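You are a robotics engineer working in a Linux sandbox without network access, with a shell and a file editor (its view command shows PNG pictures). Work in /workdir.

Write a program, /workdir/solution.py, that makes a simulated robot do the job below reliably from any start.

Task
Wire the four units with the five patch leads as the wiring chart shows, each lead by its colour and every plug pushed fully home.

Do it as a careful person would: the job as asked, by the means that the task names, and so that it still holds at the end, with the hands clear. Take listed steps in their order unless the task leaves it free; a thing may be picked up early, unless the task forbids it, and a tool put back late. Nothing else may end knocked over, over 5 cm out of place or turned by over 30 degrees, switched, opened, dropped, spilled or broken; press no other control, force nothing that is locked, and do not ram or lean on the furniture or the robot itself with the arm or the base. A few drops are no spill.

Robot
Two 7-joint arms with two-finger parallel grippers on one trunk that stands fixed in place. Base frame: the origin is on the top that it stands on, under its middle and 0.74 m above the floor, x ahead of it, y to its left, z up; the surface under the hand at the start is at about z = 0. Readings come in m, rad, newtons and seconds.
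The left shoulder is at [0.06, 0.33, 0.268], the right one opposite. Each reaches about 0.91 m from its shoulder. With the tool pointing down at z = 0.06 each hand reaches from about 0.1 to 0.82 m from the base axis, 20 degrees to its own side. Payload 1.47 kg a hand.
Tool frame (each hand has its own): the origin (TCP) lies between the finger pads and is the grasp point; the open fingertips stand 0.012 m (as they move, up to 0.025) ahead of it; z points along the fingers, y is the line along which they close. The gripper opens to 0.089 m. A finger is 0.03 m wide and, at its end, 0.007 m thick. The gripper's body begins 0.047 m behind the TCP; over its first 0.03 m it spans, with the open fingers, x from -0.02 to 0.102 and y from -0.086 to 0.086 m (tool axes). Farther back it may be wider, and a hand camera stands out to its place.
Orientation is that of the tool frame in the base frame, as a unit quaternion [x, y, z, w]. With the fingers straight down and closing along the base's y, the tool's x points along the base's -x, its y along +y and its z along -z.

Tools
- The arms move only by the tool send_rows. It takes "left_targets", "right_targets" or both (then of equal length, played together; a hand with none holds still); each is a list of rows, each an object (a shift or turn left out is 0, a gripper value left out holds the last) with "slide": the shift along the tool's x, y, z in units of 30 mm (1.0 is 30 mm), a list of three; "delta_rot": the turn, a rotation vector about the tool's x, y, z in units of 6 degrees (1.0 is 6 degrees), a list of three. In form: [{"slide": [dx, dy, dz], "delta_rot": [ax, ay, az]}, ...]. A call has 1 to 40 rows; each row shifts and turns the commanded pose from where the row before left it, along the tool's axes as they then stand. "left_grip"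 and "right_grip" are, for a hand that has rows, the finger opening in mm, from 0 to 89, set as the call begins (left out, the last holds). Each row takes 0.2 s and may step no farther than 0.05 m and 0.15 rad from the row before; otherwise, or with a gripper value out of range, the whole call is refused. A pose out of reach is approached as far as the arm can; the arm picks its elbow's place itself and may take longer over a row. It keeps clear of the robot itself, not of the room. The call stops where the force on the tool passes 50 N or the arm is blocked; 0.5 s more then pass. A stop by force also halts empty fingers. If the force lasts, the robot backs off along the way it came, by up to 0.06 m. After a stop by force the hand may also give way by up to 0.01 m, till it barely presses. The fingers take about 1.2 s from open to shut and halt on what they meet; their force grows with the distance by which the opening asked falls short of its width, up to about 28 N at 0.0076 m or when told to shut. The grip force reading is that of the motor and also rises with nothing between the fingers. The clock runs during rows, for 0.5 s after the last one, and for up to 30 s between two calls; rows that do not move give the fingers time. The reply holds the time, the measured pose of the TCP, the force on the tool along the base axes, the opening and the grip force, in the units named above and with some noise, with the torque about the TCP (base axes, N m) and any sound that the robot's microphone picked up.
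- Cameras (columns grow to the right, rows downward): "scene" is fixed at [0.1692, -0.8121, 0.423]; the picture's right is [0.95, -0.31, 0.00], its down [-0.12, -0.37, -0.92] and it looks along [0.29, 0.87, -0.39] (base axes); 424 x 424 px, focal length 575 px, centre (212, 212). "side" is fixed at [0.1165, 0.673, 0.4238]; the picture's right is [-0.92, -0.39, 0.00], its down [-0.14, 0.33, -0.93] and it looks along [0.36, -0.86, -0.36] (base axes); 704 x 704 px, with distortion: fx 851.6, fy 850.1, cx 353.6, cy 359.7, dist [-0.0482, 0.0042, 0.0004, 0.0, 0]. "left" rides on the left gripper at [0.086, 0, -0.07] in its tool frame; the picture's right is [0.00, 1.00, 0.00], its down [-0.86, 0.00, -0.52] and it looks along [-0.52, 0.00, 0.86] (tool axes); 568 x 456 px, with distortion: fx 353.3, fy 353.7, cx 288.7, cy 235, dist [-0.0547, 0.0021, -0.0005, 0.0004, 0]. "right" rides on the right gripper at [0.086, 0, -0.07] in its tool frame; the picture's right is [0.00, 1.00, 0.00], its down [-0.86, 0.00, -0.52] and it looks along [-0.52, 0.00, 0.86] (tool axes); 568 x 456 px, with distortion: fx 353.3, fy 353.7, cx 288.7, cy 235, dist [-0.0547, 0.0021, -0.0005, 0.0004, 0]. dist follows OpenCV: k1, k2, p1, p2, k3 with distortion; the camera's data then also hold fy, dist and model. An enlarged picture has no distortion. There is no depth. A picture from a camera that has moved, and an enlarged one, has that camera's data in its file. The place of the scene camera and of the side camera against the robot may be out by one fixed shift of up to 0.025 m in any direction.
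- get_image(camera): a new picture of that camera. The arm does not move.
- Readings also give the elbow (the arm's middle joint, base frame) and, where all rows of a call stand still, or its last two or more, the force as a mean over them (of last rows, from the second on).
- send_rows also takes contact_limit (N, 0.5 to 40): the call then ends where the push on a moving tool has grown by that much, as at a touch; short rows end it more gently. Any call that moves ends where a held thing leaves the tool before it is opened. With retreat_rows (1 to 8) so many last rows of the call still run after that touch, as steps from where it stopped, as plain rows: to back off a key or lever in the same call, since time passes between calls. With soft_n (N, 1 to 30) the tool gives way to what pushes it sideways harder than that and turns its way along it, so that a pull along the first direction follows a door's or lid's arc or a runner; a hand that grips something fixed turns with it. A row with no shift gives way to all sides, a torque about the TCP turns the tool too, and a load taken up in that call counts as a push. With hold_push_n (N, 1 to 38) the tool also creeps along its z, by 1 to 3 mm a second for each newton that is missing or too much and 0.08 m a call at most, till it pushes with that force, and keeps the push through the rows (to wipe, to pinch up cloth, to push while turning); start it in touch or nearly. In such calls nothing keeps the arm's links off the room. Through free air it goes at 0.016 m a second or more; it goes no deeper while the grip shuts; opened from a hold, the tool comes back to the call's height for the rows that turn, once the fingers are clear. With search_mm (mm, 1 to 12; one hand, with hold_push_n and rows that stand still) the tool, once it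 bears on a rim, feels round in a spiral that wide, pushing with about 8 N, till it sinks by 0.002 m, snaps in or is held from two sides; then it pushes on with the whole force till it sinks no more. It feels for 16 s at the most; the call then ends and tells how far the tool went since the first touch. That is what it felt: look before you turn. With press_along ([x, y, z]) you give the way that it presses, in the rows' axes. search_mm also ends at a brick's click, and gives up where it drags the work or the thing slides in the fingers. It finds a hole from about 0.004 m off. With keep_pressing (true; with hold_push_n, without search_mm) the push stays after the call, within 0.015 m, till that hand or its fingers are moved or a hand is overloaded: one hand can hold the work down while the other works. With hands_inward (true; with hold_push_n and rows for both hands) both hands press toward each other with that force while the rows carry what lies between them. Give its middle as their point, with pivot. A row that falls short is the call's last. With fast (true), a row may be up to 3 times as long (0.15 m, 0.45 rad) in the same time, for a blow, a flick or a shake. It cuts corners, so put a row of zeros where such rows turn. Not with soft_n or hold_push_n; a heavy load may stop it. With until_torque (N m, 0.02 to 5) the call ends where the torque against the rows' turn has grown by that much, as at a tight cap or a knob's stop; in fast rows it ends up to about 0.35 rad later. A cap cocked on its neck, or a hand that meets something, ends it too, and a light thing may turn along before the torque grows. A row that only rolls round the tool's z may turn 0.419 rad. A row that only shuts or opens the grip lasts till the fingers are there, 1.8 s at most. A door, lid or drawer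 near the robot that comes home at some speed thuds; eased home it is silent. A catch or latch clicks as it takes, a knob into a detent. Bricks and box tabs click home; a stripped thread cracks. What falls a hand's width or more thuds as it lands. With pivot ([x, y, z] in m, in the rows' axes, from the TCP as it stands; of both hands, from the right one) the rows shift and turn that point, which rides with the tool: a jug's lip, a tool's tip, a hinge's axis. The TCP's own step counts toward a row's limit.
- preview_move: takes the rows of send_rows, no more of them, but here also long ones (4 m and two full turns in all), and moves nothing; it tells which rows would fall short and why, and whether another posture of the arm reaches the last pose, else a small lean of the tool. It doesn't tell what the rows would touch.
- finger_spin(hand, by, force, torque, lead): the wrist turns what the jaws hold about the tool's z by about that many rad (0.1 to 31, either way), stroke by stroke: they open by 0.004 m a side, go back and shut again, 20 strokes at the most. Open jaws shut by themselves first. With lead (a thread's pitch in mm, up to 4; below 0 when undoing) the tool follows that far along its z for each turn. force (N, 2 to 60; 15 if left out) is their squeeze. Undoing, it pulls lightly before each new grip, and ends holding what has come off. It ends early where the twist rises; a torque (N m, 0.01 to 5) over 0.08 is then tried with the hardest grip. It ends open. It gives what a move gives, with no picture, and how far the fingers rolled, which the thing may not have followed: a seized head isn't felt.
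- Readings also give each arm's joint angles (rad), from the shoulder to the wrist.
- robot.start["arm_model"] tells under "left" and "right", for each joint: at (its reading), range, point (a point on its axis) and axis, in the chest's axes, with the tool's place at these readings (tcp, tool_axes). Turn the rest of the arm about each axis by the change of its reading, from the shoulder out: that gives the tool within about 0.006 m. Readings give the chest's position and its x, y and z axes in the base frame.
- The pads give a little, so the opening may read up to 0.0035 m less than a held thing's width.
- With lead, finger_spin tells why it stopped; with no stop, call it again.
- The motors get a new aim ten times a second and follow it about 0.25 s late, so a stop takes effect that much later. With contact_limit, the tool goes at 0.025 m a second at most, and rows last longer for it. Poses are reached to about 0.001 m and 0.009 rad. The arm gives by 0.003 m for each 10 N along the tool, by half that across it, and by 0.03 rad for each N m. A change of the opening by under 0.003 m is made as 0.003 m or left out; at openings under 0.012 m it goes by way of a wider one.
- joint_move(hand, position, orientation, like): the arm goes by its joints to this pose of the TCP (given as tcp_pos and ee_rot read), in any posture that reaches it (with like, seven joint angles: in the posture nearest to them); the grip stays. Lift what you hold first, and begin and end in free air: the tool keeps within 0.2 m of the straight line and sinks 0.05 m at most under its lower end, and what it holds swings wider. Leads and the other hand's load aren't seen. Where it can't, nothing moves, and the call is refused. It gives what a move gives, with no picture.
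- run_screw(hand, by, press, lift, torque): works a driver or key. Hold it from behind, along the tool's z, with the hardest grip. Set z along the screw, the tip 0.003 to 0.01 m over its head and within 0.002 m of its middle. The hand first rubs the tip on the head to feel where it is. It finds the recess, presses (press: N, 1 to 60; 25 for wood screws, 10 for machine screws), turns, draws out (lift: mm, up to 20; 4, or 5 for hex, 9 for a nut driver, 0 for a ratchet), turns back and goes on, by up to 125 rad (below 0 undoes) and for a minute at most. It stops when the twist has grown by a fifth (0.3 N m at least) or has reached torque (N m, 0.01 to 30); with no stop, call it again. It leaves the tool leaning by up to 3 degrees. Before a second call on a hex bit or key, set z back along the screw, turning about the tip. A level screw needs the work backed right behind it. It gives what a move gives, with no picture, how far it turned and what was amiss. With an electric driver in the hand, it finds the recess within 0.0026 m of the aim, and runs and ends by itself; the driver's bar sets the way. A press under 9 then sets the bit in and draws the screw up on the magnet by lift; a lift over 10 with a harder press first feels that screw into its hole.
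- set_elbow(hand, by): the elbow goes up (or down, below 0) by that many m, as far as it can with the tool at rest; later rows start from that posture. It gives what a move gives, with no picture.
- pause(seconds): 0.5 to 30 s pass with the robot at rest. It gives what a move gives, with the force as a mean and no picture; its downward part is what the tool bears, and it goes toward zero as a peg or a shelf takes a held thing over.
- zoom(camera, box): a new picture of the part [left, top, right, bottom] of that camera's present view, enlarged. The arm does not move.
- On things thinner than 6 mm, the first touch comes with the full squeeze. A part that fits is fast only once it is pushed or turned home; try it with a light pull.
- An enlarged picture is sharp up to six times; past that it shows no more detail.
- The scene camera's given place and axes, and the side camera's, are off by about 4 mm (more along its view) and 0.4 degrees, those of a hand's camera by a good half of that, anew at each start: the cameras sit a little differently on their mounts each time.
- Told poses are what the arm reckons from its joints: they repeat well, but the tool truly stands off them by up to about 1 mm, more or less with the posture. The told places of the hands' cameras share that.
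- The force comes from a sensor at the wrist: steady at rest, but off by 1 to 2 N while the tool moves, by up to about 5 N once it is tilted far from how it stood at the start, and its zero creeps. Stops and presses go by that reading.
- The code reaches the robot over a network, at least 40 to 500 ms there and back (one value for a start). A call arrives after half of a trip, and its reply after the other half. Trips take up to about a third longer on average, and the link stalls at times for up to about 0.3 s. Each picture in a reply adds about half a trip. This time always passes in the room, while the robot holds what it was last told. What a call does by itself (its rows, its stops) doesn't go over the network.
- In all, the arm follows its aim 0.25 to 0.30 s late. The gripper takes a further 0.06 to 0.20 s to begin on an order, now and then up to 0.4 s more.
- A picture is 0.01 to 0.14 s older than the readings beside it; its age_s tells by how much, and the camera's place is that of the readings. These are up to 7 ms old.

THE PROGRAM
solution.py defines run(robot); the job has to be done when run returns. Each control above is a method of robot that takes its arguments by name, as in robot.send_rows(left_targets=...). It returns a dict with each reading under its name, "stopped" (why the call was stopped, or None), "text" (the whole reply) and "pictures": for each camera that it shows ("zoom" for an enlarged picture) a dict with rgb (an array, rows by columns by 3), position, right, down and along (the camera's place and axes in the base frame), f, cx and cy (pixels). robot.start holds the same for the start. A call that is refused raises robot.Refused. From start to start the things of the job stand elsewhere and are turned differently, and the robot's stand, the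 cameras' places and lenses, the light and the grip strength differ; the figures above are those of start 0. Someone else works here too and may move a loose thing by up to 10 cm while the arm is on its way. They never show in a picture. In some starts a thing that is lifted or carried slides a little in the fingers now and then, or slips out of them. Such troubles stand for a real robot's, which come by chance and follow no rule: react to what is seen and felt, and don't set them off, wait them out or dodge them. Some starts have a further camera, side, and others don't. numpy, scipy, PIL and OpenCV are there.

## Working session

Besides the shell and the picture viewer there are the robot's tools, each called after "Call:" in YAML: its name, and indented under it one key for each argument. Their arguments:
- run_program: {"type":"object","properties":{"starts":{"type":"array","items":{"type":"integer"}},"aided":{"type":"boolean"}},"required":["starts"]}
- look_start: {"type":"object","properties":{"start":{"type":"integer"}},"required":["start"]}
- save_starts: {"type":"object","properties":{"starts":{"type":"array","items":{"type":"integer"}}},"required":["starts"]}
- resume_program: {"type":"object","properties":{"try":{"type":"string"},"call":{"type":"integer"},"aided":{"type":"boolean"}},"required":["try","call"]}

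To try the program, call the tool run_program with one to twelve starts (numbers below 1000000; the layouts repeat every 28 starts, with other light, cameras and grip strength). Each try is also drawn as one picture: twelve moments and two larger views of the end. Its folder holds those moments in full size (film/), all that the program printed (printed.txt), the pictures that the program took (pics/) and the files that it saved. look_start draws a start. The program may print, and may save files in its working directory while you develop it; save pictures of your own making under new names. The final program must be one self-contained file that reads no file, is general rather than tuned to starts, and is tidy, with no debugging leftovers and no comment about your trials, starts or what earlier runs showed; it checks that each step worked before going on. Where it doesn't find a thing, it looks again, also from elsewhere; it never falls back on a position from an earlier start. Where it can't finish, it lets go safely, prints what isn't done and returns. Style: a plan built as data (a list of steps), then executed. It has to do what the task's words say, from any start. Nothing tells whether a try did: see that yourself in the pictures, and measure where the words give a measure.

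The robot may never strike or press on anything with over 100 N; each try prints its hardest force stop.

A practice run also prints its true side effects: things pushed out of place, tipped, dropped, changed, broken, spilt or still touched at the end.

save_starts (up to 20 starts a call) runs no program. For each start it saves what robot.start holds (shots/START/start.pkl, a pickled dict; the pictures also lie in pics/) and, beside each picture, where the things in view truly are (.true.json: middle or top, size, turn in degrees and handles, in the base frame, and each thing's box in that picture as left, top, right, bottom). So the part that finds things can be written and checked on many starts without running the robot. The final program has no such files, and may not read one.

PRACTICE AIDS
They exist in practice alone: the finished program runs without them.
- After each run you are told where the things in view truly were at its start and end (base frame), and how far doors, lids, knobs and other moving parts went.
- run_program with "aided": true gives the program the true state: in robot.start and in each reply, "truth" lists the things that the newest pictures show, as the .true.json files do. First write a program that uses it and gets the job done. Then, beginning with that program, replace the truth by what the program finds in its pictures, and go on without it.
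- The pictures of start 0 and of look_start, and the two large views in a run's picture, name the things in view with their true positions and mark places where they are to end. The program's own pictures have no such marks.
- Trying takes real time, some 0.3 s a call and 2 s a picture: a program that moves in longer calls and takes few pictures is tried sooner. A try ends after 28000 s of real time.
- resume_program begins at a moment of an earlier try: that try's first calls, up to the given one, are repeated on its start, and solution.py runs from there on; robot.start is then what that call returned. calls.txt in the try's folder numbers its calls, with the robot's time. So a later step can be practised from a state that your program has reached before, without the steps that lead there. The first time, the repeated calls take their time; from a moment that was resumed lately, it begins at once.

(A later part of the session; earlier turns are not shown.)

```bash
cd /workdir; cat build.sh; cat src/40_job.py src/90_main.py
```

```text
#!/bin/bash
# build.sh dev [extra.py] | final
cd /workdir
if [ "$1" = final ]; then cat src/*.py | grep -v '#DBG' > solution.py; else cat src/*.py $2 tmp/hook.py > solution.py; fi
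python3 -c "import ast;ast.parse(open('solution.py').read())" && wc -l solution.py


# ---------------------------------------------------------------- the job

HOVER_HEIGHT = 0.1
CARRY_HEIGHT = 0.11
CLEAR_HEIGHT = 0.22
STAND_OFF = 9 * MM

# The hand goes no farther than this beyond the units' faces, as other things may stand there.
FARTHEST = 25 * MM

# A lead that is lifted by one plug hangs free at this height, which the hand has within this range of its shoulder.
HANG_HEIGHT = 0.47
HANG_REACH = (0.27, 0.5)

# The hand's way while the hanging plug comes down on a spot: ahead of the spot, toward the cord's bend, and up.
LANDING = np.array([[0.085, 0.017, HANG_HEIGHT], [0.085, 0.017, 0.4], [0.04, -0.06, 0.32], [0, -0.12, 0.22]])

# Points round a spot, denser toward its middle, where the table should be bare for a plug to be laid there.
BERTH = np.vstack([radius * heading(np.arange(0, 360, 10) * DEG + 50 * radius) for radius in np.arange(4, 57, 2) * MM])

# Rounds of looks over the bench: the height, how far before the units, and how far to the left of their middle.
SURVEYS = ((0.22, (0.10, 0.25), (-0.22, 0.02, 0.26)),
           (0.20, (0.16,), (0.32, 0.14, -0.10, -0.30)))


@dataclass
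class Step:
    """The name of one of Job's steps, and the hand, colour or socket that it is for."""
    action: str
    subject: object = None
    allowed: int = 3
    vital: bool = False
    tries: int = 0
    troubles: int = 0
    freeings: int = 0
    failed: Counter = field(default_factory=Counter)
    shunned: list = field(default_factory=list)


def wire(colour):
    return Step("plug_in", colour, allowed=20)


class Job:
    """What is known of the bench, and the steps that work on it. A step returns the steps that it needs next.
    seated tells for each filled socket which hand saw its plug at home, and at what depth."""

    def __init__(self, robot):
        self.arms = Arms(robot)
        self.rack = None
        self.wiring = ()
        self.seated = {}
        self.loose = {colour: [] for colour in COLOURS}
        self.laid = {colour: [] for colour in COLOURS}
        self.views = []
        self.gripped = 0.0

    def sockets(self, colour):
        return [socket for socket, wanted in enumerate(self.wiring) if wanted == colour]

    def empty(self, colour):
        return [socket for socket in self.sockets(colour) if socket not in self.seated]

    def filled(self, colour):
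        return [socket for socket in self.sockets(colour) if socket in self.seated]

    def missing(self, colour):
        return len(self.loose[colour]) < len(self.empty(colour))

    def stands_proud(self, plug):
        """Whether a plug in a socket is less deep than the others, as when a cord is trapped before it."""
        depths = [depth for _, depth in self.seated.values()]
        return len(depths) > len(COLOURS) and self.rack.depth(plug.p) < np.median(depths) - 2.3 * MM

    def best_hand(self, *poses):
        """The hand that stands over all these poses most easily, or None; the working hand is favoured."""
        strains = {hand: max(strain(hand, pose.p, pose.yaw) for pose in poses) for hand in SIDE}
        able = [hand for hand in SIDE if strains[hand] <= 1]
        return min(able, key=lambda hand: strains[hand] - 0.12 * (hand == self.arms.hand), default=None)

    def hand_for(self, colour, plug):
        """The hand that takes this plug, if possible one that reaches its lead's sockets as well; or None."""
        seats = [self.rack.seat(socket) for socket in self.empty(colour)]
        hands = (self.best_hand(plug, *some) for some in (seats, seats[:1], seats[1:], []))
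        return next(filter(None, hands), None)

    def nearest_hand(self, place):
        if abs(place[1]) > 0.12:
            return "left" if place[1] > 0 else "right"
        return self.best_hand(level_pose(place, 0)) or self.arms.hand

    # ------------------------------------------------------------ looking

    def look(self, with_seated=False):
        """A view without the units and, unless asked for, without the seated plugs."""
        view = self.arms.look()
        view.hide(self.rack.solid())
        for socket in () if with_seated else self.seated:
            for shape in (BODY, BOOT):
                view.hide(self.rack.seat(socket).apply(shape * 1.2))
        return view

    def look_down(self, place, height=0.125, grip=OPENING, with_seated=False):
        """Look down on a place from as near to it as the arm and the chart allow."""
        above = np.array([min(place[0] + 0.03, self.rack.sockets[:, 0].min() + 0.02), place[1], height])
        tcp = within_reach(self.arms.hand, above, REACH[0] + 0.015, REACH[1] - 0.045)
        self.arms.fly(tool_pose(tcp, tilt=-15 * DEG), grip=grip)
        return self.look(with_seated)

    def look_closely(self, place):
        """Two views of a place, from its left and from its right."""
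        asides = (0.06, -0.06) if self.arms.pose.p[1] > place[1] else (-0.06, 0.06)
        return [self.look_down(place + [0, aside, 0]) for aside in asides]

    def find_seated(self, socket):
        """The plug that sits in this socket, home or not; or None."""
        seat = self.rack.seat(socket)
        for aside in (0, 0.06, -0.06):
            view = self.look_down(seat.p + [0, aside, 0], with_seated=True)
            fits = [fit_plug([view], self.wiring[socket], seat.nudged([-out, 0, 0, 0, 0, 0]), SEATED)
                    for out in (0, 5 * MM, 10 * MM)]
            plug, agreement = max(fits, key=lambda fit: fit[1] - 20 * apart(fit[0].p, seat.p))
            print('  socket', socket, ((seat.inverse() @ plug).p * 1000).round(1), [round(f[1], 2) for f in fits])  #DBG
            if agreement > 0.45:
                return plug
        return None

    def note_plugs(self, views):
        """Update the loose plugs from these views; those that lie outside them are kept."""
        self.views = views
        for colour, known in self.loose.items():
            if not self.empty(colour):
                known.clear()
                continue
            found = find_plugs(views, colour, self.rack)
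            bare = [view.only(colour) for view in views]
            unseen = [plug for plug in known if share(bare, plug.apply(ON_BODY), COLOURS.index(colour), 1) > 0.6
                      and has_tail(bare, colour, plug, 1) and all(apart(plug.p, other.p) > 0.012 for other in found)]
            self.loose[colour] = (found + unseen)[:len(self.empty(colour))]
        print('loose', ' '.join(c[0] + ''.join(f'({p.p[0] * 1000:.0f} {p.p[1] * 1000:.0f} {p.p[2] * 1000:.0f} {p.yaw / DEG:.0f})' for p in ps) for c, ps in self.loose.items() if ps))  #DBG

    def survey(self, colours):
        """Look over the whole bench, and again from elsewhere if plugs of these colours are missing."""
        middle, views = self.rack.sockets.mean(0), []
        for height, backs, asides in SURVEYS:
            for aside, back in itertools.product(asides, backs):
                place = middle + [-back, aside, 0]
                self.arms.use(self.nearest_hand(place))
                views.append(self.look_down(place, height, 0.089))
            self.note_plugs(views)
            if not any(map(self.missing, colours)):
                return

    def scout(self, step):
        """Look closely at the plug to move next, and at the other one if that then seems the better.
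        Returns the plug, or None."""
        colour, places, views, searched = step.subject, [], [], False
        while len(places) < 4:
            if self.missing(colour) and (step.shunned or not self.loose[colour]) and not searched:
                self.survey([colour])
                places, views, searched = [], [], True
            if not self.loose[colour]:
                return None
            plug = min(self.loose[colour], key=partial(self.drawback, step))
            if any(apart(plug.p, place) < 0.045 for place in places):
                return plug
            self.arms.use(self.hand_for(colour, plug) or self.nearest_hand(plug.p))
            places.append(plug.p)
            views += self.look_closely(plug.p)
            self.note_plugs(views)
        return None

    # ------------------------------------------------------------ choosing

    def lead_order(self):
        """The order that leaves each lead a plug clear of the loops before it, and little else lying over it."""
        loops = {colour: cord_path(*map(self.rack.seat, self.sockets(colour))) for colour in COLOURS}
        rooms, crossed, over = {}, {}, {}
        for colour, other in itertools.permutations(COLOURS, 2):
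            plugs = self.loose[colour] or [self.rack.seat(self.sockets(colour)[0])]
            rooms[colour, other] = [apart(loops[other], plug.p).min() for plug in plugs]
            crossed[colour, other] = apart(loops[other][:, None], cord_path(plugs[0], plugs[-1])).min() < 8 * MM
            over[colour, other] = any(lies_over(view, colour, other) for view in self.views)

        def cost(order):
            total = sum(0.3 * crossed[later, first] + 0.4 * over[later, first]
                        for first, later in itertools.combinations(order, 2))
            for index, colour in enumerate(order[1:], 1):
                room = np.min([rooms[colour, other] for other in order[:index]], axis=0).max()
                total += max(0, 1 - room / 0.055) ** 2 * 4
            return total

        order = min(itertools.permutations(COLOURS), key=cost)
        print('order', ' '.join(order), f'{cost(order):.1f}', 'over', [a[0] + b[0] for a, b in over if over[a, b]], 'crossed', [b[0] + a[0] for a, b in itertools.combinations(order, 2) if crossed[b, a]])  #DBG
        return order

    def best_grasp(self, step, plug, hand):
        """The grasp on this plug with the least hazard, shunning manners that have failed; and that hazard.
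        A grasp in which the plug cannot go home is the worse, and more so with a cord across the way back."""
        colour, place = step.subject, plug.level()
        plugs = [(name, each) for name, known in self.loose.items() for each in known]
        cords, labels = cords_near(self.views, place, plugs)
        own, others = cords[labels == COLOURS.index(colour)], cords[labels != COLOURS.index(colour)]
        units = self.rack.solid(200)
        solids = ([each.apply(PLUG_MARKS) for _, each in plugs if apart(each.p, plug.p) > 8 * MM],
                  [self.rack.seat(socket).apply(SEATED_MARKS) for socket in self.seated] + [units[units[:, 2] > 0]])
        loose, fixed = (place.inverse().apply(np.vstack([np.empty((0, 3)), *points])) for points in solids)
        fixed = fixed[apart(fixed, 0) < 0.14]
        costs = {}
        for grasp in possible_grasps(plug, own, others):
            way = place.apply([tips for tips, _ in grasp.stations])
            if self.rack.depth(way).max() < FARTHEST and (not grasp.by_cord or strain(hand, way[-1], plug.yaw) <= 1):
                costs[grasp] = (hazard(grasp, own, others, loose, fixed) + 0.7 * step.failed[grasp.manner]
                                + 0.2 * grasp.barred + (not grasp.whole) * (0.7 + 0.4 * grasp.barred))
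        return min(costs.items(), key=lambda entry: entry[1], default=(None, np.inf))

    def drawback(self, step, plug):
        """What speaks against taking this plug next, rather than its twin."""
        hand = self.hand_for(step.subject, plug)
        if hand is None:
            return np.inf
        shunned = sum(apart(plug.p, place) < 0.015 for place in step.shunned)
        return self.best_grasp(step, plug, hand)[1] + 0.5 * shunned + 0.1 * strain(hand, plug.p, plug.yaw)

    def clutter(self, colour, view, spots):
        """What speaks against putting a plug of this colour on each of these spots:
        other things that the view shows there, and having put one there before."""
        taken = [label for label in range(PLAIN) if label != COLOURS.index(colour)]
        again = sum(apart(spots, place) < 0.025 for place in self.laid[colour])
        return share([view], spots[:, None] + BERTH, taken, unseen=0.05) + 0.03 * again

    def best_landing(self, colour, view, ours, theirs):
        """The spot for the plug that hangs below the held one, given the seats of the two: on the bare table,
        near its own seat and on that side, and where a hand can take it."""
        side = np.sign(theirs.p[1] - ours.p[1])
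        spots = self.rack.bench()
        spots = spots[self.rack.depth(spots) < -0.11]
        starts = spots + LANDING[0] * [1, side, 1]
        misses = [apart(start, within_reach(self.arms.hand, start, *HANG_REACH)) for start in starts]
        awkward = [self.best_hand(level_pose(spot, side * 80 * DEG), theirs) is None for spot in spots]
        crowding = np.maximum(0, 0.09 - side * (spots - ours.p)[:, 1])
        stretch = np.maximum(0, apart(spots, ours.p) - 0.27)
        cost = (12 * self.clutter(colour, view, spots) + apart(spots, theirs.p) + 30 * np.array(misses) + awkward
                + 8 * (crowding + stretch))
        print('  landing', side, (spots[cost.argmin()] * 1000).round(), f'{cost.min():.2f} clutter {12 * self.clutter(colour, view, spots[[cost.argmin()]])[0]:.2f}')  #DBG
        return spots[cost.argmin()]

    def best_spot(self, colour, view, near, held):
        """Where to lay the held plug: on the bare table near this place, and off the lead's other leg."""
        spots = [spot for spot in self.rack.bench() if strain(self.arms.hand, spot + [held.p[0], 0, 0]) <= 1]
        spots = np.array(sorted(spots, key=partial(apart, near))[:120])
        cost = 6 * self.clutter(colour, view, spots) + 4 * apart(spots, near)
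        for other, known in self.loose.items():
            for plug in known:
                cost += apart(spots, plug.p) < 0.045
                if other == colour:
                    leg = plug.apply(grid(np.arange(-0.14, 0, 0.01), [0], [0]))
                    cost += 0.3 * (apart(spots[:, None], leg).min(1) < 0.025) + (apart(spots, plug.p) > CORD_LENGTH)
        return level_pose(spots[cost.argmin()], 0)

    def ways_to_free(self, step, plug):
        """What to do before another, bolder try at a plug that is not found or cannot be taken: pull out its twin,
        so as to lift the lead by that; or, as a last resort, the seated plug that stands over it."""
        step.failed.clear()
        step.freeings += 1
        step.shunned += [plug.p] if plug else []
        sockets = self.filled(step.subject)
        if plug and not sockets and step.freeings > 3:
            sockets = [socket for socket in self.seated
                       if apart(self.rack.seat(socket).apply(SEATED_MARKS), plug.p).min() < 0.023]
        return [Step("unplug", socket, allowed=2) for socket in sockets[:1]] + [step]

    # ------------------------------------------------------------ handling
< truncated lines 281-358 >
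...self.loose[colour].append(level_pose(spot, side * 60 * DEG))
        self.laid[colour].append(spot)
        return ours

    def lay_down(self, colour, held, near):
        """Lay the held plug on a free spot near this place. It comes from behind, or its cord would push it on."""
        arms = self.arms
        self.carry(arms.pose.at_height(CARRY_HEIGHT), tool_pose(near).at_height(CARRY_HEIGHT))
        spot = self.best_spot(colour, self.look(), near, held)
        goal = tool_at(spot, [held.p[0], 0, -BODY_HALF[2]])
        behind = goal.shifted([-0.03 * (strain(arms.hand, goal.p - [0.03, 0, 0]) <= 1), 0, 0.03])
        self.carry(behind.at_height(CARRY_HEIGHT - 0.01))
        arms.move(behind, goal.shifted(0.01 * UP), goal, stride=5 * MM, contact_limit=3)
        arms.grip(WIDE)
        self.loose[colour].append(spot)
        self.laid[colour].append(spot.p)

    def resting_place(self, seat):
        """Where a plug is laid down on its way to that seat, so that the hand which is to plug it in can take it."""
        y = seat.p[1] if strain(self.arms.hand, seat.p, seat.yaw) <= 1 else np.clip(seat.p[1], -0.08, 0.08)
        return np.array([seat.p[0] - 0.2, y, 0])

    # ------------------------------------------------------------ plugging in

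    def before_socket(self, socket, held):
        """Where the tool stands when the plug that it holds points at this socket from a little way off."""
        seat = self.rack.seat(socket)
        tool = tool_pose(seat.p, seat.yaw)
        return tool.shifted(-tool.R @ held.p - (PIN_LENGTH + STAND_OFF) * seat.R[:, 0])

    def withdraw(self, colour, socket, held):
        """Pull the held plug straight back from its socket, and lay it down."""
        arms, inward = self.arms, heading(self.rack.yaw)
        arms.slide(-max(0, (arms.pose.p - self.before_socket(socket, held).p) @ inward + 5 * MM) * inward)
        if arms.width > 2 * MM:
            self.lay_down(colour, held, self.rack.seat(socket).p - 0.11 * inward)

    def aim(self, colour, socket, held):
        """From one look at the held plug and its socket: the plug's pose in the tool frame, and its seat."""
        view = self.arms.look_between_fingers()
        held = view.tool.inverse() @ measure_held(view, colour, view.tool @ held, self.arms.width > NARROW)
        ring, score = best_ring(view, self.rack.sockets[socket], 5 * MM)
        seat = self.rack.seat(socket)
        print('aim', (held.p * 1000).round(1), 'pitch', round(held.R[2, 0] / DEG, 1), 'ring', ((ring - self.rack.sockets[socket]) * 1000).round(1), round(score, 2))  #DBG
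        if score > 0.08:
            seat = seat.shifted(ring - self.rack.sockets[socket])
        return held, seat

    def ease(self, wanted):
        """Give way, or lean, till the force on the hand is about the one wanted."""
        for _ in range(4):
            load = self.arms.force - wanted
            if np.linalg.norm(load) < 3:
                return
            self.arms.slide(load * 0.3 * MM, rest=1)

    def push_home(self, colour, home, zero, must_snap=False):
        """Push the held plug, whose pin is in the hole, till it snaps in and its body meets the unit.
        home is where the tool should then stand, and zero the force that it felt in free air."""
        arms = self.arms
        inward = heading(self.rack.yaw)
        snaps = arms.heard["snap"]
        for push in (21, 26, 31):
            gap = (home.p - arms.pose.p) @ inward
            if arms.heard["snap"] == snaps and gap > -MM:
                if push > 21:
                    self.ease(zero)
                arms.slide((gap + push * 0.6 * MM) * inward, stride=1.5 * MM,
                           contact_limit=max(2.0, push + (arms.force - zero) @ inward))
                print('  pushed', push, 'left', round((home.p - arms.pose.p) @ inward * 1000, 1), (arms.force - zero).round(1), arms.reply.get('heard'), (arms.reply['stopped'] or '')[:18])  #DBG
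        for lean in (11, 1):
            self.ease(zero - lean * inward)
            print('  leant', lean, 'left', round((home.p - arms.pose.p) @ inward * 1000, 1), (arms.force - zero).round(1), arms.reply.get('heard'))  #DBG
        if arms.heard["snap"] == snaps and (must_snap or (home.p - arms.pose.p) @ inward > 2.5 * MM):
            raise Trouble(f"the {colour} plug does not go home")

    def insert(self, colour, socket, held):
        """Bring the held plug's pin into the socket and push it home."""
        arms = self.arms
        held, seat = self.aim(colour, socket, held)
        home = seat @ held.inverse()
        fronts = home.apply(grid([-FINGER_HALF], [0], (SHUT_TIP, -5 * MM)))
        if abs(home.tilt) > 12 * DEG or self.rack.depth(fronts).max() > -0.5 * MM:
            raise Trouble(f"the {colour} plug has shifted too far in the fingers")
        inward = seat.R[:, 0]
        self.carry(home.shifted(-(PIN_LENGTH + 4 * MM) * inward))
        zero = arms.force
        arms.move(home.shifted(-(PIN_LENGTH - 5.5 * MM) * inward), stride=1.5 * MM, contact_limit=7)
        depth = PIN_LENGTH - (home.p - arms.pose.p) @ inward
        print('  entered', round(depth * 1000, 1), ((arms.pose.p - home.p) * 1000).round(1), (arms.force - zero).round(1), (arms.reply['stopped'] or '')[:18])  #DBG
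        if depth < 3 * MM:
            arms.follow([], rest=3, hold_push_n=12, search_mm=5, press_along=(arms.pose.R.T @ inward).tolist())
            depth = PIN_LENGTH - (home.p - arms.pose.p) @ inward
            print('  searched', round(depth * 1000, 1), ((arms.pose.p - home.p) * 1000).round(1), (arms.force - zero).round(1), arms.reply['stopped'], arms.reply.get('heard'))  #DBG
            self.ease(zero)
        if depth < 3 * MM:
            raise Trouble(f"the {colour} plug's pin does not find the hole")
        self.push_home(colour, home, zero, must_snap=True)

    def leave_seated(self, socket):
        """Let go of a plug that is home, see that it stays, and note how deep it seems from there."""
        self.seated[socket] = self.arms.hand, np.inf
        self.arms.grip(OPENING)
        plug = self.find_seated(socket)
        if plug is None:
            del self.seated[socket]
            raise Trouble(f"the {self.wiring[socket]} plug has not stayed in its socket")
        self.seated[socket] = self.arms.hand, self.rack.depth(plug.p)

    def give_way(self):
        """Slacken a cord that pulls at the hand."""
        pull = self.arms.force * [1, 1, 0]
        if np.linalg.norm(pull) > 1.8:
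            print('  give way', pull.round(1))  #DBG
            self.arms.slide(0.035 * unit(pull), stride=5 * MM, contact_limit=8)

    def let_go(self):
        """Set down whatever the working hand still holds, and lift the hand gently, clear of any cord."""
        arms = self.arms
        if arms.hand is None:
            return
        if arms.reading("finger_force") > 10 and arms.width > 0.6 * MM:
            self.give_way()
            arms.move(arms.pose.at_height(SHUT_TIP + LOW_TIP), stride=5 * MM, contact_limit=3)
            arms.grip(WIDE)
        for _ in range(5):
            self.give_way()
            if arms.pose.p[2] > CLEAR_HEIGHT - MM or not arms.move(arms.pose.at_height(CLEAR_HEIGHT), contact_limit=3):
                return

    # ------------------------------------------------------------ the steps

    def calibrate(self, step):
        self.arms.calibrate(step.subject)

    def find_units(self, step):
        """Look along the row of units; each try does so from other places."""
        x, shift = ((0.35, 0.0), (0.38, 0.05), (0.33, -0.05))[step.tries - 1]
        for hand, ys in (("left", (0.19, 0.07)), ("right", (-0.30, -0.19, -0.07))):
            self.arms.use(hand)
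            for y in ys:
                place = within_reach(hand, np.array([x, y + shift, 0.13]), 0.29, REACH[1])
                self.arms.fly(tool_pose(place, tilt=22 * DEG), grip=0.089)
                self.views.append(self.arms.look())
        self.rack = find_rack(self.views, 2 * len(COLOURS)) or find_rack(self.views[-5:], 2 * len(COLOURS))
        if not self.rack:
            raise Trouble("the row of sockets is not found")
        print('mounts', {h: ((m - CAMERA_MOUNT) * 1000).round(1) for h, m in self.arms.mounts.items()})  #DBG
        print('rack', (self.rack.sockets[[0, -1], 0] * 1000).round(1), (self.rack.sockets[:, 1] * 1000).round(1))  #DBG

    def read_chart(self, step):
        """Read each socket's colour off the chart; each try does so from another place."""
        places = (("right", -0.08, 0, 50), ("left", -0.08, 0.04, 50), ("right", -0.05, -0.03, 55))
        hand, ahead, aside, tilt = places[step.tries - 1]
        self.arms.use(hand)
        place = self.rack.sockets.mean(0) + [ahead, aside, 0]
        self.arms.fly(tool_pose(place, tilt=tilt * DEG).at_height(0.25), grip=0.089)
        self.wiring = chart_colours(self.arms.look())
        if not self.wiring:
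            raise Trouble("the chart cannot be read")

    def find_leads(self, step):
        """Find the leads, and plan a step for each."""
        self.survey(COLOURS)
        return [wire(colour) for colour in self.lead_order()]

    def plug_in(self, step):
        """Get one more plug of a lead home, or at least to a better place; the step stays till both are home."""
        colour, arms = step.subject, self.arms
        if not self.empty(colour):
            return []
        plug = self.scout(step)
        if plug is None or self.drawback(step, plug) == np.inf or step.troubles >= 3:
            return self.ways_to_free(step, plug)
        arms.use(self.hand_for(colour, plug))
        pose = self.hover(colour, plug)
        grasp, risk = self.best_grasp(step, pose, arms.hand)
        grasp and print('  grasp', [round(x * 1000, 1) for x in (grasp.setback, grasp.opening, grasp.tip)], 'entry', [round(x * 1000) for x in map(float, grasp.entry)], 'sweep' * grasp.sweep + 'barred' * int(grasp.barred) + ' notbare' * int(not grasp.bare) + f' cord {grasp.aside * 1000:.0f}' * int(grasp.by_cord), f'{risk:.2f}')  #DBG
        if risk > 1.5 + 0.5 * step.freeings:
            return self.ways_to_free(step, plug)
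        step.failed[grasp.manner] += 1
        step.shunned.append(plug.p)
        held = self.take(colour, pose, grasp)
        self.loose[colour].remove(plug)
        self.carry(*self.lift(grasp))
        step.failed.clear()
        step.shunned.clear()
        if grasp.by_cord:
            self.lay_down(colour, held, plug.p - grasp.setback * (not grasp.barred) * heading(plug.yaw))
            return [step]
        socket = self.empty(colour)[0] if self.filled(colour) else self.draw_free(colour)
        seat = self.rack.seat(socket)
        if not grasp.whole or strain(arms.hand, seat.p, seat.yaw) > 1:
            self.lay_down(colour, held, self.resting_place(seat))
            return [step]
        ready = self.before_socket(socket, held)
        self.carry(ready.at_height(CARRY_HEIGHT), ready)
        try:
            self.insert(colour, socket, held)
        except Trouble:
            self.withdraw(colour, socket, held)
            raise
        self.leave_seated(socket)
        return [step]

    def unplug(self, step):
        """Pull a seated plug out and lay it down; the check will have it plugged in again."""
        socket = step.subject
        if socket in self.seated:
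            held, _ = self.take_seated(socket, self.rack.seat(socket))
            del self.seated[socket]
            self.withdraw(self.wiring[socket], socket, held)
            del self.arms.heard["pop"]

    def press_home(self, step):
        """Push a plug that has crept out of its socket home again."""
        socket, plug = step.subject
        _, zero = self.take_seated(socket, plug)
        try:
            self.push_home(self.wiring[socket], self.arms.pose.shifted(self.rack.seat(socket).p - plug.p), zero)
        finally:
            self.arms.grip(OPENING)
        self.leave_seated(socket)

    def check(self, step):
        """See that each plug is still as deep as it went, and as the others; plan what is amiss, and another check."""
        sockets = range(len(self.wiring)) if step.subject is None else step.subject
        notes = [(socket, *self.seated.get(socket, (self.nearest_hand(self.rack.sockets[socket]), np.inf)))
                 for socket in sockets]
        steps = []
        for socket, hand, depth in sorted(notes, key=lambda note: note[1] != self.arms.hand):
            self.arms.use(hand)
            plug = self.find_seated(socket)
            print('  check', socket, hand, plug and round((self.rack.depth(plug.p) - depth) * 1000, 2))  #DBG
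            if plug is None or self.rack.depth(plug.p) < depth - MM:
                self.seated.pop(socket, None)
                steps.append(Step("press_home", (socket, plug)) if plug else wire(self.wiring[socket]))
            elif self.stands_proud(plug):
                steps += [Step("unplug", socket, allowed=2), wire(self.wiring[socket])]
        return steps + [step] if steps and step.tries < step.allowed else []

    def retire(self, step):
        self.let_go()
        self.arms.park()


# ---------------------------------------------------------------- the plan

MOST_STEPS = 100


def make_plan():
    return [Step("calibrate", "right", vital=True),
            Step("calibrate", "left", vital=True),
            Step("find_units", vital=True),
            Step("read_chart", vital=True),
            Step("find_leads", vital=True),
            Step("check", allowed=4)]


def execute(job, plan):
    """Work through the steps. One that fails is tried again; only a vital one that keeps failing ends the job.
    Where a plug is heard to come out, the seated ones are checked at once."""
    steps = deque(plan)
    done = 0
    while steps and done < MOST_STEPS:
        step = steps.popleft()
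        if step.tries == step.allowed:
            if step.vital:
                return
            continue
        step.tries += 1
        done += 1
        print('==', step.action, step.subject if isinstance(step.subject, (str, int)) else '', step.tries, job.arms.reply['time_s'])  #DBG
        try:
            steps.extendleft(reversed(getattr(job, step.action)(step) or []))
            step.troubles = 0
        except (Trouble, ValueError, cv2.error) as trouble:
            if not isinstance(trouble, Trouble): print(_tb.format_exc())  #DBG
            step.troubles += 1
            print(f"{step.action}: {trouble}")
            job.let_go()
            steps.appendleft(step)
        if job.arms.heard.pop("pop", 0):
            steps.appendleft(Step("check", list(job.seated)))


def run(robot):
    job = Job(robot)
    execute(job, make_plan())
    execute(job, [Step("retire")])
    if not job.wiring:
        print("Not done: no lead is plugged in.")
    for socket, colour in enumerate(job.wiring):
        if socket not in job.seated:
            print(f"Not done: the {colour} plug in socket {socket + 1} from the left.")
```

```bash
cd /workdir; sed -n 120,185p runs/034_start311/log.txt | cut -c1-230; ls runs/034_start311
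```

```text
[284]   pushed 21 left -1.4 [-1.4 -0.7 -0.5] snap stopped in row 15 
[287]   leant 11 left -1.5 [-9.4 -0.6  0. ] None
[290]   leant 1 left -1.3 [-3.1 -0.7  0.4] None
[293]   socket 4 [ 1.6  0.7 -0.1] [0.93, 0.93, 0.55]
[293] == plug_in green 4 885.9
[293] == plug_in yellow 1 885.9
[297] loose y(366 215 6 66)(401 187 7 15)
[299] take yellow [400.8 186.9   7. ] 15 pitch -0 again [-1.   0.1  0. ] 1.00
[299]   grasp [14.0, 17.5, 5.0] entry [0, 0]  notbare 0.53
[300] plug_in: the fingers do not get to the yellow plug: stopped in row 19 (right hand): the force on the tool changed by as much as was asked; the commanded pose now lies on the row's line, as far along as the tool got
[301] == plug_in yellow 2 910.7
[305] loose y(366 215 7 67)(401 187 7 15)
[307] take yellow [365.8 214.8   7. ] 67 pitch 6 again [0.5 1.  0. ] 1.00
[307]   grasp [6.0, 22.0, 1.5] entry [0, 0] sweepbarred 0.50
[311]   shut 13.9 [0.1 0.  0.1]
[314]   bulge 208 [-75.5   8.4 -50. ]
[314]   landing -1.0 [280. -73.   7.] 0.21 clutter 0.00
[318] aim [-6.7  0.  19.1] pitch -8.5 ring [-0.1  0.4  0. ] -0.0
[320]   entered 4.6 [-9.4  0.2 -1.2] [-2.8 -0.1 -2.2] 
[321]   pushed 21 left -0.7 [ 4.4  2.6 -3.6] snap stopped in row 13 
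[324]   leant 11 left -0.8 [-8.6 -1.1 -0.2] None
[327]   leant 1 left -0.7 [-2.3  1.  -0.5] None
[330]   socket 3 [0.  0.9 0.1] [1.0, 1.0, 0.7]
[330] == plug_in yellow 3 1011.1
[334] loose y(285 -90 6 -94)
[336] take yellow [284.8 -89.8   6. ] -94 pitch -2 again [1.4 0.  0. ] 0.98
[336]   grasp [6.0, 22.0, 1.5] entry [0, 0]  0.00
[338]   shut 13.9 [0.1 0.  0.2]
[341] aim [-6.7  0.  19.7] pitch -0.2 ring [-0.5 -0.4  0. ] 0.32
[343]   entered 3.0 [-11.    0.   -0.4] [-0.2 -0.4 -0.1] stopped in row 7 (
[344]   searched 10.8 [-3.2 -0.4  1. ] [-0.9 -0.6  0.1] stopped in row 3 (right hand): it sank and bears again, or is held from two sides; the commanded pose is now the measured one None
[345]   pushed 21 left 2.7 [-1.3 -0.4 -0.2] None stopped in row 8 (
[346]   pushed 26 left -3.0 [-0.1  0.1 -2.7] snap stopped in row 13 
[348]   leant 11 left -2.9 [-8.3 -0.9  0. ] None
[351]   leant 1 left -2.7 [-2.6  0.6 -0.6] None
[354]   socket 7 [ 1.2 -0.7 -0. ] [0.93, 0.93, 0.58]
[354] == plug_in yellow 4 1074.0
[354] == check  1 1074.0
[356]   socket 2 [ 1.5  1.1 -0.1] [0.97, 1.0, 0.46]
[356]   check 2 right 0.31
[358]   socket 3 [-0.3  0.9  0.1] [1.0, 1.0, 0.7]
[358]   check 3 right -0.27
[360]   socket 4 [ 1.1  0.4 -0.1] [1.0, 1.0, 0.55]
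[360]   check 4 right -0.55
[362]   socket 6 [ 1.1  0.4 -0.1] [0.97, 1.0, 0.6]
[362]   check 6 right -0.4
[364]   socket 7 [ 1.4 -0.3  0. ] [0.93, 0.97, 0.58]
[364]   check 7 right 0.21
[366]   socket 8 [1.4 0.2 0. ] [0.97, 1.0, 0.57]
[366]   check 8 right -0.27
[368]   socket 9 [ 1.5 -0.  -0.1] [0.93, 0.97, 0.42]
[368]   check 9 right -0.16
[371]   socket 0 [0.8 1.1 0. ] [0.93, 0.93, 0.59]
[371]   check 0 left -0.26
[373]   socket 1 [ 1.5 -0.2  0.1] [0.93, 0.65, 0.59]
[373]   check 1 left 0.27
[375]   socket 5 [ 1.7 -0.6 -0. ] [0.93, 0.97, 0.58]
[375]   check 5 left 0.1
[375] == retire  1 1107.5
[377] real 1411 cpu 42 pictures 105
calls.txt
film
film.png
log.txt
pics
printed.txt
rec.pkl
solution.py
```

```bash
cd /workdir; sed -n 278,362p src/40_job.py
```

```text
        """Go above a plug and look at it once more. Returns its pose."""
        self.arms.fly(self.rack.held_back(tool_pose(plug.p, plug.yaw).at_height(HOVER_HEIGHT), FARTHEST), grip=OPENING)
        view = self.look()
        self.views.append(view)
        again, agreement = fit_plug([view.only(colour)], colour, plug, LYING * [1, 1, 0.1, 0.1, 0.1, 0.5])
        print('take', colour, (plug.p * 1000).round(1), f'{plug.yaw / DEG:.0f} pitch {plug.R[2, 0] / DEG:.0f} again', ((plug.inverse() @ again).p * 1000).round(1), f'{agreement:.2f}')  #DBG
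        if apart(again.p, plug.p) > 4 * MM or (agreement < 0.35 and share(
                [view.only(colour)], plug.apply(ON_BODY), COLOURS.index(colour), 1) < 0.8):
            raise Trouble(f"the {colour} plug is no longer where it was seen")
        if again.p[2] < BODY_HALF[2] + 2 * MM and abs(again.R[2, 0]) < 6 * DEG:
            return level_pose(view.back_project(view.project(again.p), BODY_HALF[2])[0], again.yaw)
        return again

    def take(self, colour, plug, grasp):
        """Close the fingers on a plug's body or on its cord. Returns the plug's pose in the tool frame."""
        arms = self.arms
        plug = plug.level() if grasp.by_cord else plug
        entry, place, down = (tool_at(plug, tips) for tips, _ in grasp.stations)
        gently = dict(stride=5 * MM, rest=1, contact_limit=5)
        stopped = arms.move(entry.at_height(arms.pose.p[2]), entry, place, grip=grasp.stations[0][1], **gently)
        if grasp.sweep and not stopped:
            arms.grip(grasp.opening)
            stopped = arms.move(down, **gently)
        if arms.miss(down) > (2.5 if stopped else 4) * MM:
            raise Trouble(f"the fingers do not get to the {colour} plug: {stopped or 'the arm fell short'}")
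        before = arms.force  #DBG
        width = self.gripped = arms.grip(0)
        print('  shut', round(arms.width * 1000, 1), (arms.force - before).round(1))  #DBG
        if not grasp.holds(width):
            arms.grip(OPENING)
            raise Trouble(f"the fingers shut to {width / MM:.1f} mm at the {colour} plug")
        held = arms.pose.inverse() @ plug.at_height(max(plug.p[2], width / 2))
        return Pose(held.p * [1, 0, 1], TOOL_ON_PLUG @ turn("y", arms.pose.tilt - np.arcsin(plug.R[2, 0])))

    def take_seated(self, socket, plug):
        """Close the fingers on a plug in a socket. Returns its pose in the tool frame, and the force in free air."""
        self.arms.use(self.nearest_hand(plug.p))
        self.arms.fly(tool_pose(plug.p, plug.yaw).at_height(SAFE_HEIGHT), grip=OPENING)
        zero = self.arms.force
        held = self.take(self.wiring[socket], plug, Grasp())
        self.ease(zero)
        return held, zero

    def carry(self, *way):
        """Move what is held, gently, and stop if its cord catches."""
        stopped = self.arms.move(*way, stride=0.02, rest=2, contact_limit=5)
        if self.arms.width < 0.6 * self.gripped:
            raise Trouble("the plug slipped out of the fingers")
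        if stopped:
            raise Trouble("the lead caught on something")

    def lift(self, grasp):
        """The way up from the table. It begins backward, which slackens the plug's cord and draws the plug from
        under others; but not toward a cord that crosses there."""
        here = self.arms.pose
        start = here.shifted(-max(20 * MM, 0.7 * grasp.setback) * (not grasp.barred) * heading(here.yaw))
        up = start.at_height(CARRY_HEIGHT)
        return here.shifted(6 * MM * UP), start.shifted(12 * MM * UP), up, self.rack.held_back(up, -0.04)

    def draw_free(self, colour):
        """Lift a loose lead by the held plug till it hangs free of all others, and let its other plug come down
        on top of them; else two leads could end hooked round each other. Returns the socket for the held plug,
        which is the one that keeps the cord from twisting."""
        arms = self.arms
        self.loose[colour].clear()
        middle = self.rack.sockets[self.sockets(colour)].mean(0) * [1, 1, 0] + [-0.12, 0, HANG_HEIGHT]
        self.carry(tool_pose(within_reach(arms.hand, arms.pose.at_height(HANG_HEIGHT).p, *HANG_REACH)),
                   tool_pose(within_reach(arms.hand, middle, *HANG_REACH), tilt=-10 * DEG))
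        view = self.look()
        side = bend_side(view, colour)
        theirs, ours = self.sockets(colour)[::side]
        spot = self.best_landing(colour, view, self.rack.seat(ours), self.rack.seat(theirs))
        way = spot * [1, 1, 0] + LANDING * [1, side, 1]
        self.carry(*(tool_pose(within_reach(arms.hand, place, *HANG_REACH)) for place in way))
        arms.call('get_image', camera='scene')  #DBG
        self.loose[colour].append(level_pose(spot, side * 60 * DEG))
        self.laid[colour].append(spot)
        return ours

    def lay_down(self, colour, held, near):
        """Lay the held plug on a free spot near this place. It comes from behind, or its cord would push it on."""
        arms = self.arms
        self.carry(arms.pose.at_height(CARRY_HEIGHT), tool_pose(near).at_height(CARRY_HEIGHT))
        spot = self.best_spot(colour, self.look(), near, held)
        goal = tool_at(spot, [held.p[0], 0, -BODY_HALF[2]])
```

```bash
cd /workdir; cat tmp/pp.py; python3 tmp/pp.py 2 700 034_311:318,330,358,360; ls runs/034_start311/film; cat runs/034_start311/calls.txt | sed -n 316,332p | cut -c1-200
```

```text
# pp.py cols size run:idx ...
import sys,cv2,numpy as np,pickle
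cols=int(sys.argv[1]); size=int(sys.argv[2]); ims=[]; cur=None
for t in sys.argv[3:]:
    r,k=t.split(':')
    if r!=cur: L=pickle.load(open(f'/workdir/runs/{r.replace("_","_start")}/rec.pkl','rb')); cur=r
    fs=[i for i,e in enumerate(L) if e[0] in('get_image','zoom')]
    for k in k.split(','):
        i=min(fs,key=lambda j:abs(j-int(k)))
        im=cv2.imdecode(list(L[i][2]['pictures'].values())[0]['rgb'],1)[...,::-1]; im=cv2.resize(im,None,fx=size/max(im.shape[:2]),fy=size/max(im.shape[:2]),interpolation=cv2.INTER_AREA)
        im=im[::-1,::-1]
        im=np.ascontiguousarray(im[:int(size*456/568)]); im=np.clip(im*(150/np.percentile(im,70)),0,255).astype(np.uint8); cv2.putText(im,f'{r}:{i}',(5,20),0,0.6,(255,0,255),2); ims.append(im)
H=max(i.shape[0] for i in ims); W=max(i.shape[1] for i in ims)
M=np.zeros(((len(ims)+cols-1)//cols*H,cols*W,3),np.uint8)
for k,i in enumerate(ims): M[k//cols*H:k//cols*H+i.shape[0],k%cols*W:k%cols*W+i.shape[1]]=i
cv2.imwrite('/workdir/tmp/a.png',M)
00_0s.png
01_36s.png
02_76s.png
03_140s.png
04_190s.png
05_272s.png
06_422s.png
07_584s.png
08_747s.png
09_850s.png
10_978s.png
11_1117s.png
316 978.1 s get_image
317 989.1 s send_rows
318 989.7 s zoom
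319 991.8 s send_rows
320 994.2 s send_rows
321 997.9 s send_rows
322 999.7 s send_rows
323 1001.4 s send_rows
324 1002.9 s send_rows
325 1004.6 s send_rows
326 1006.0 s send_rows
327 1007.5 s send_rows
328 1008.9 s send_rows
329 1011.1 s send_rows
330 1011.6 s get_image
331 1014.7 s send_rows
332 1015.2 s get_image
```

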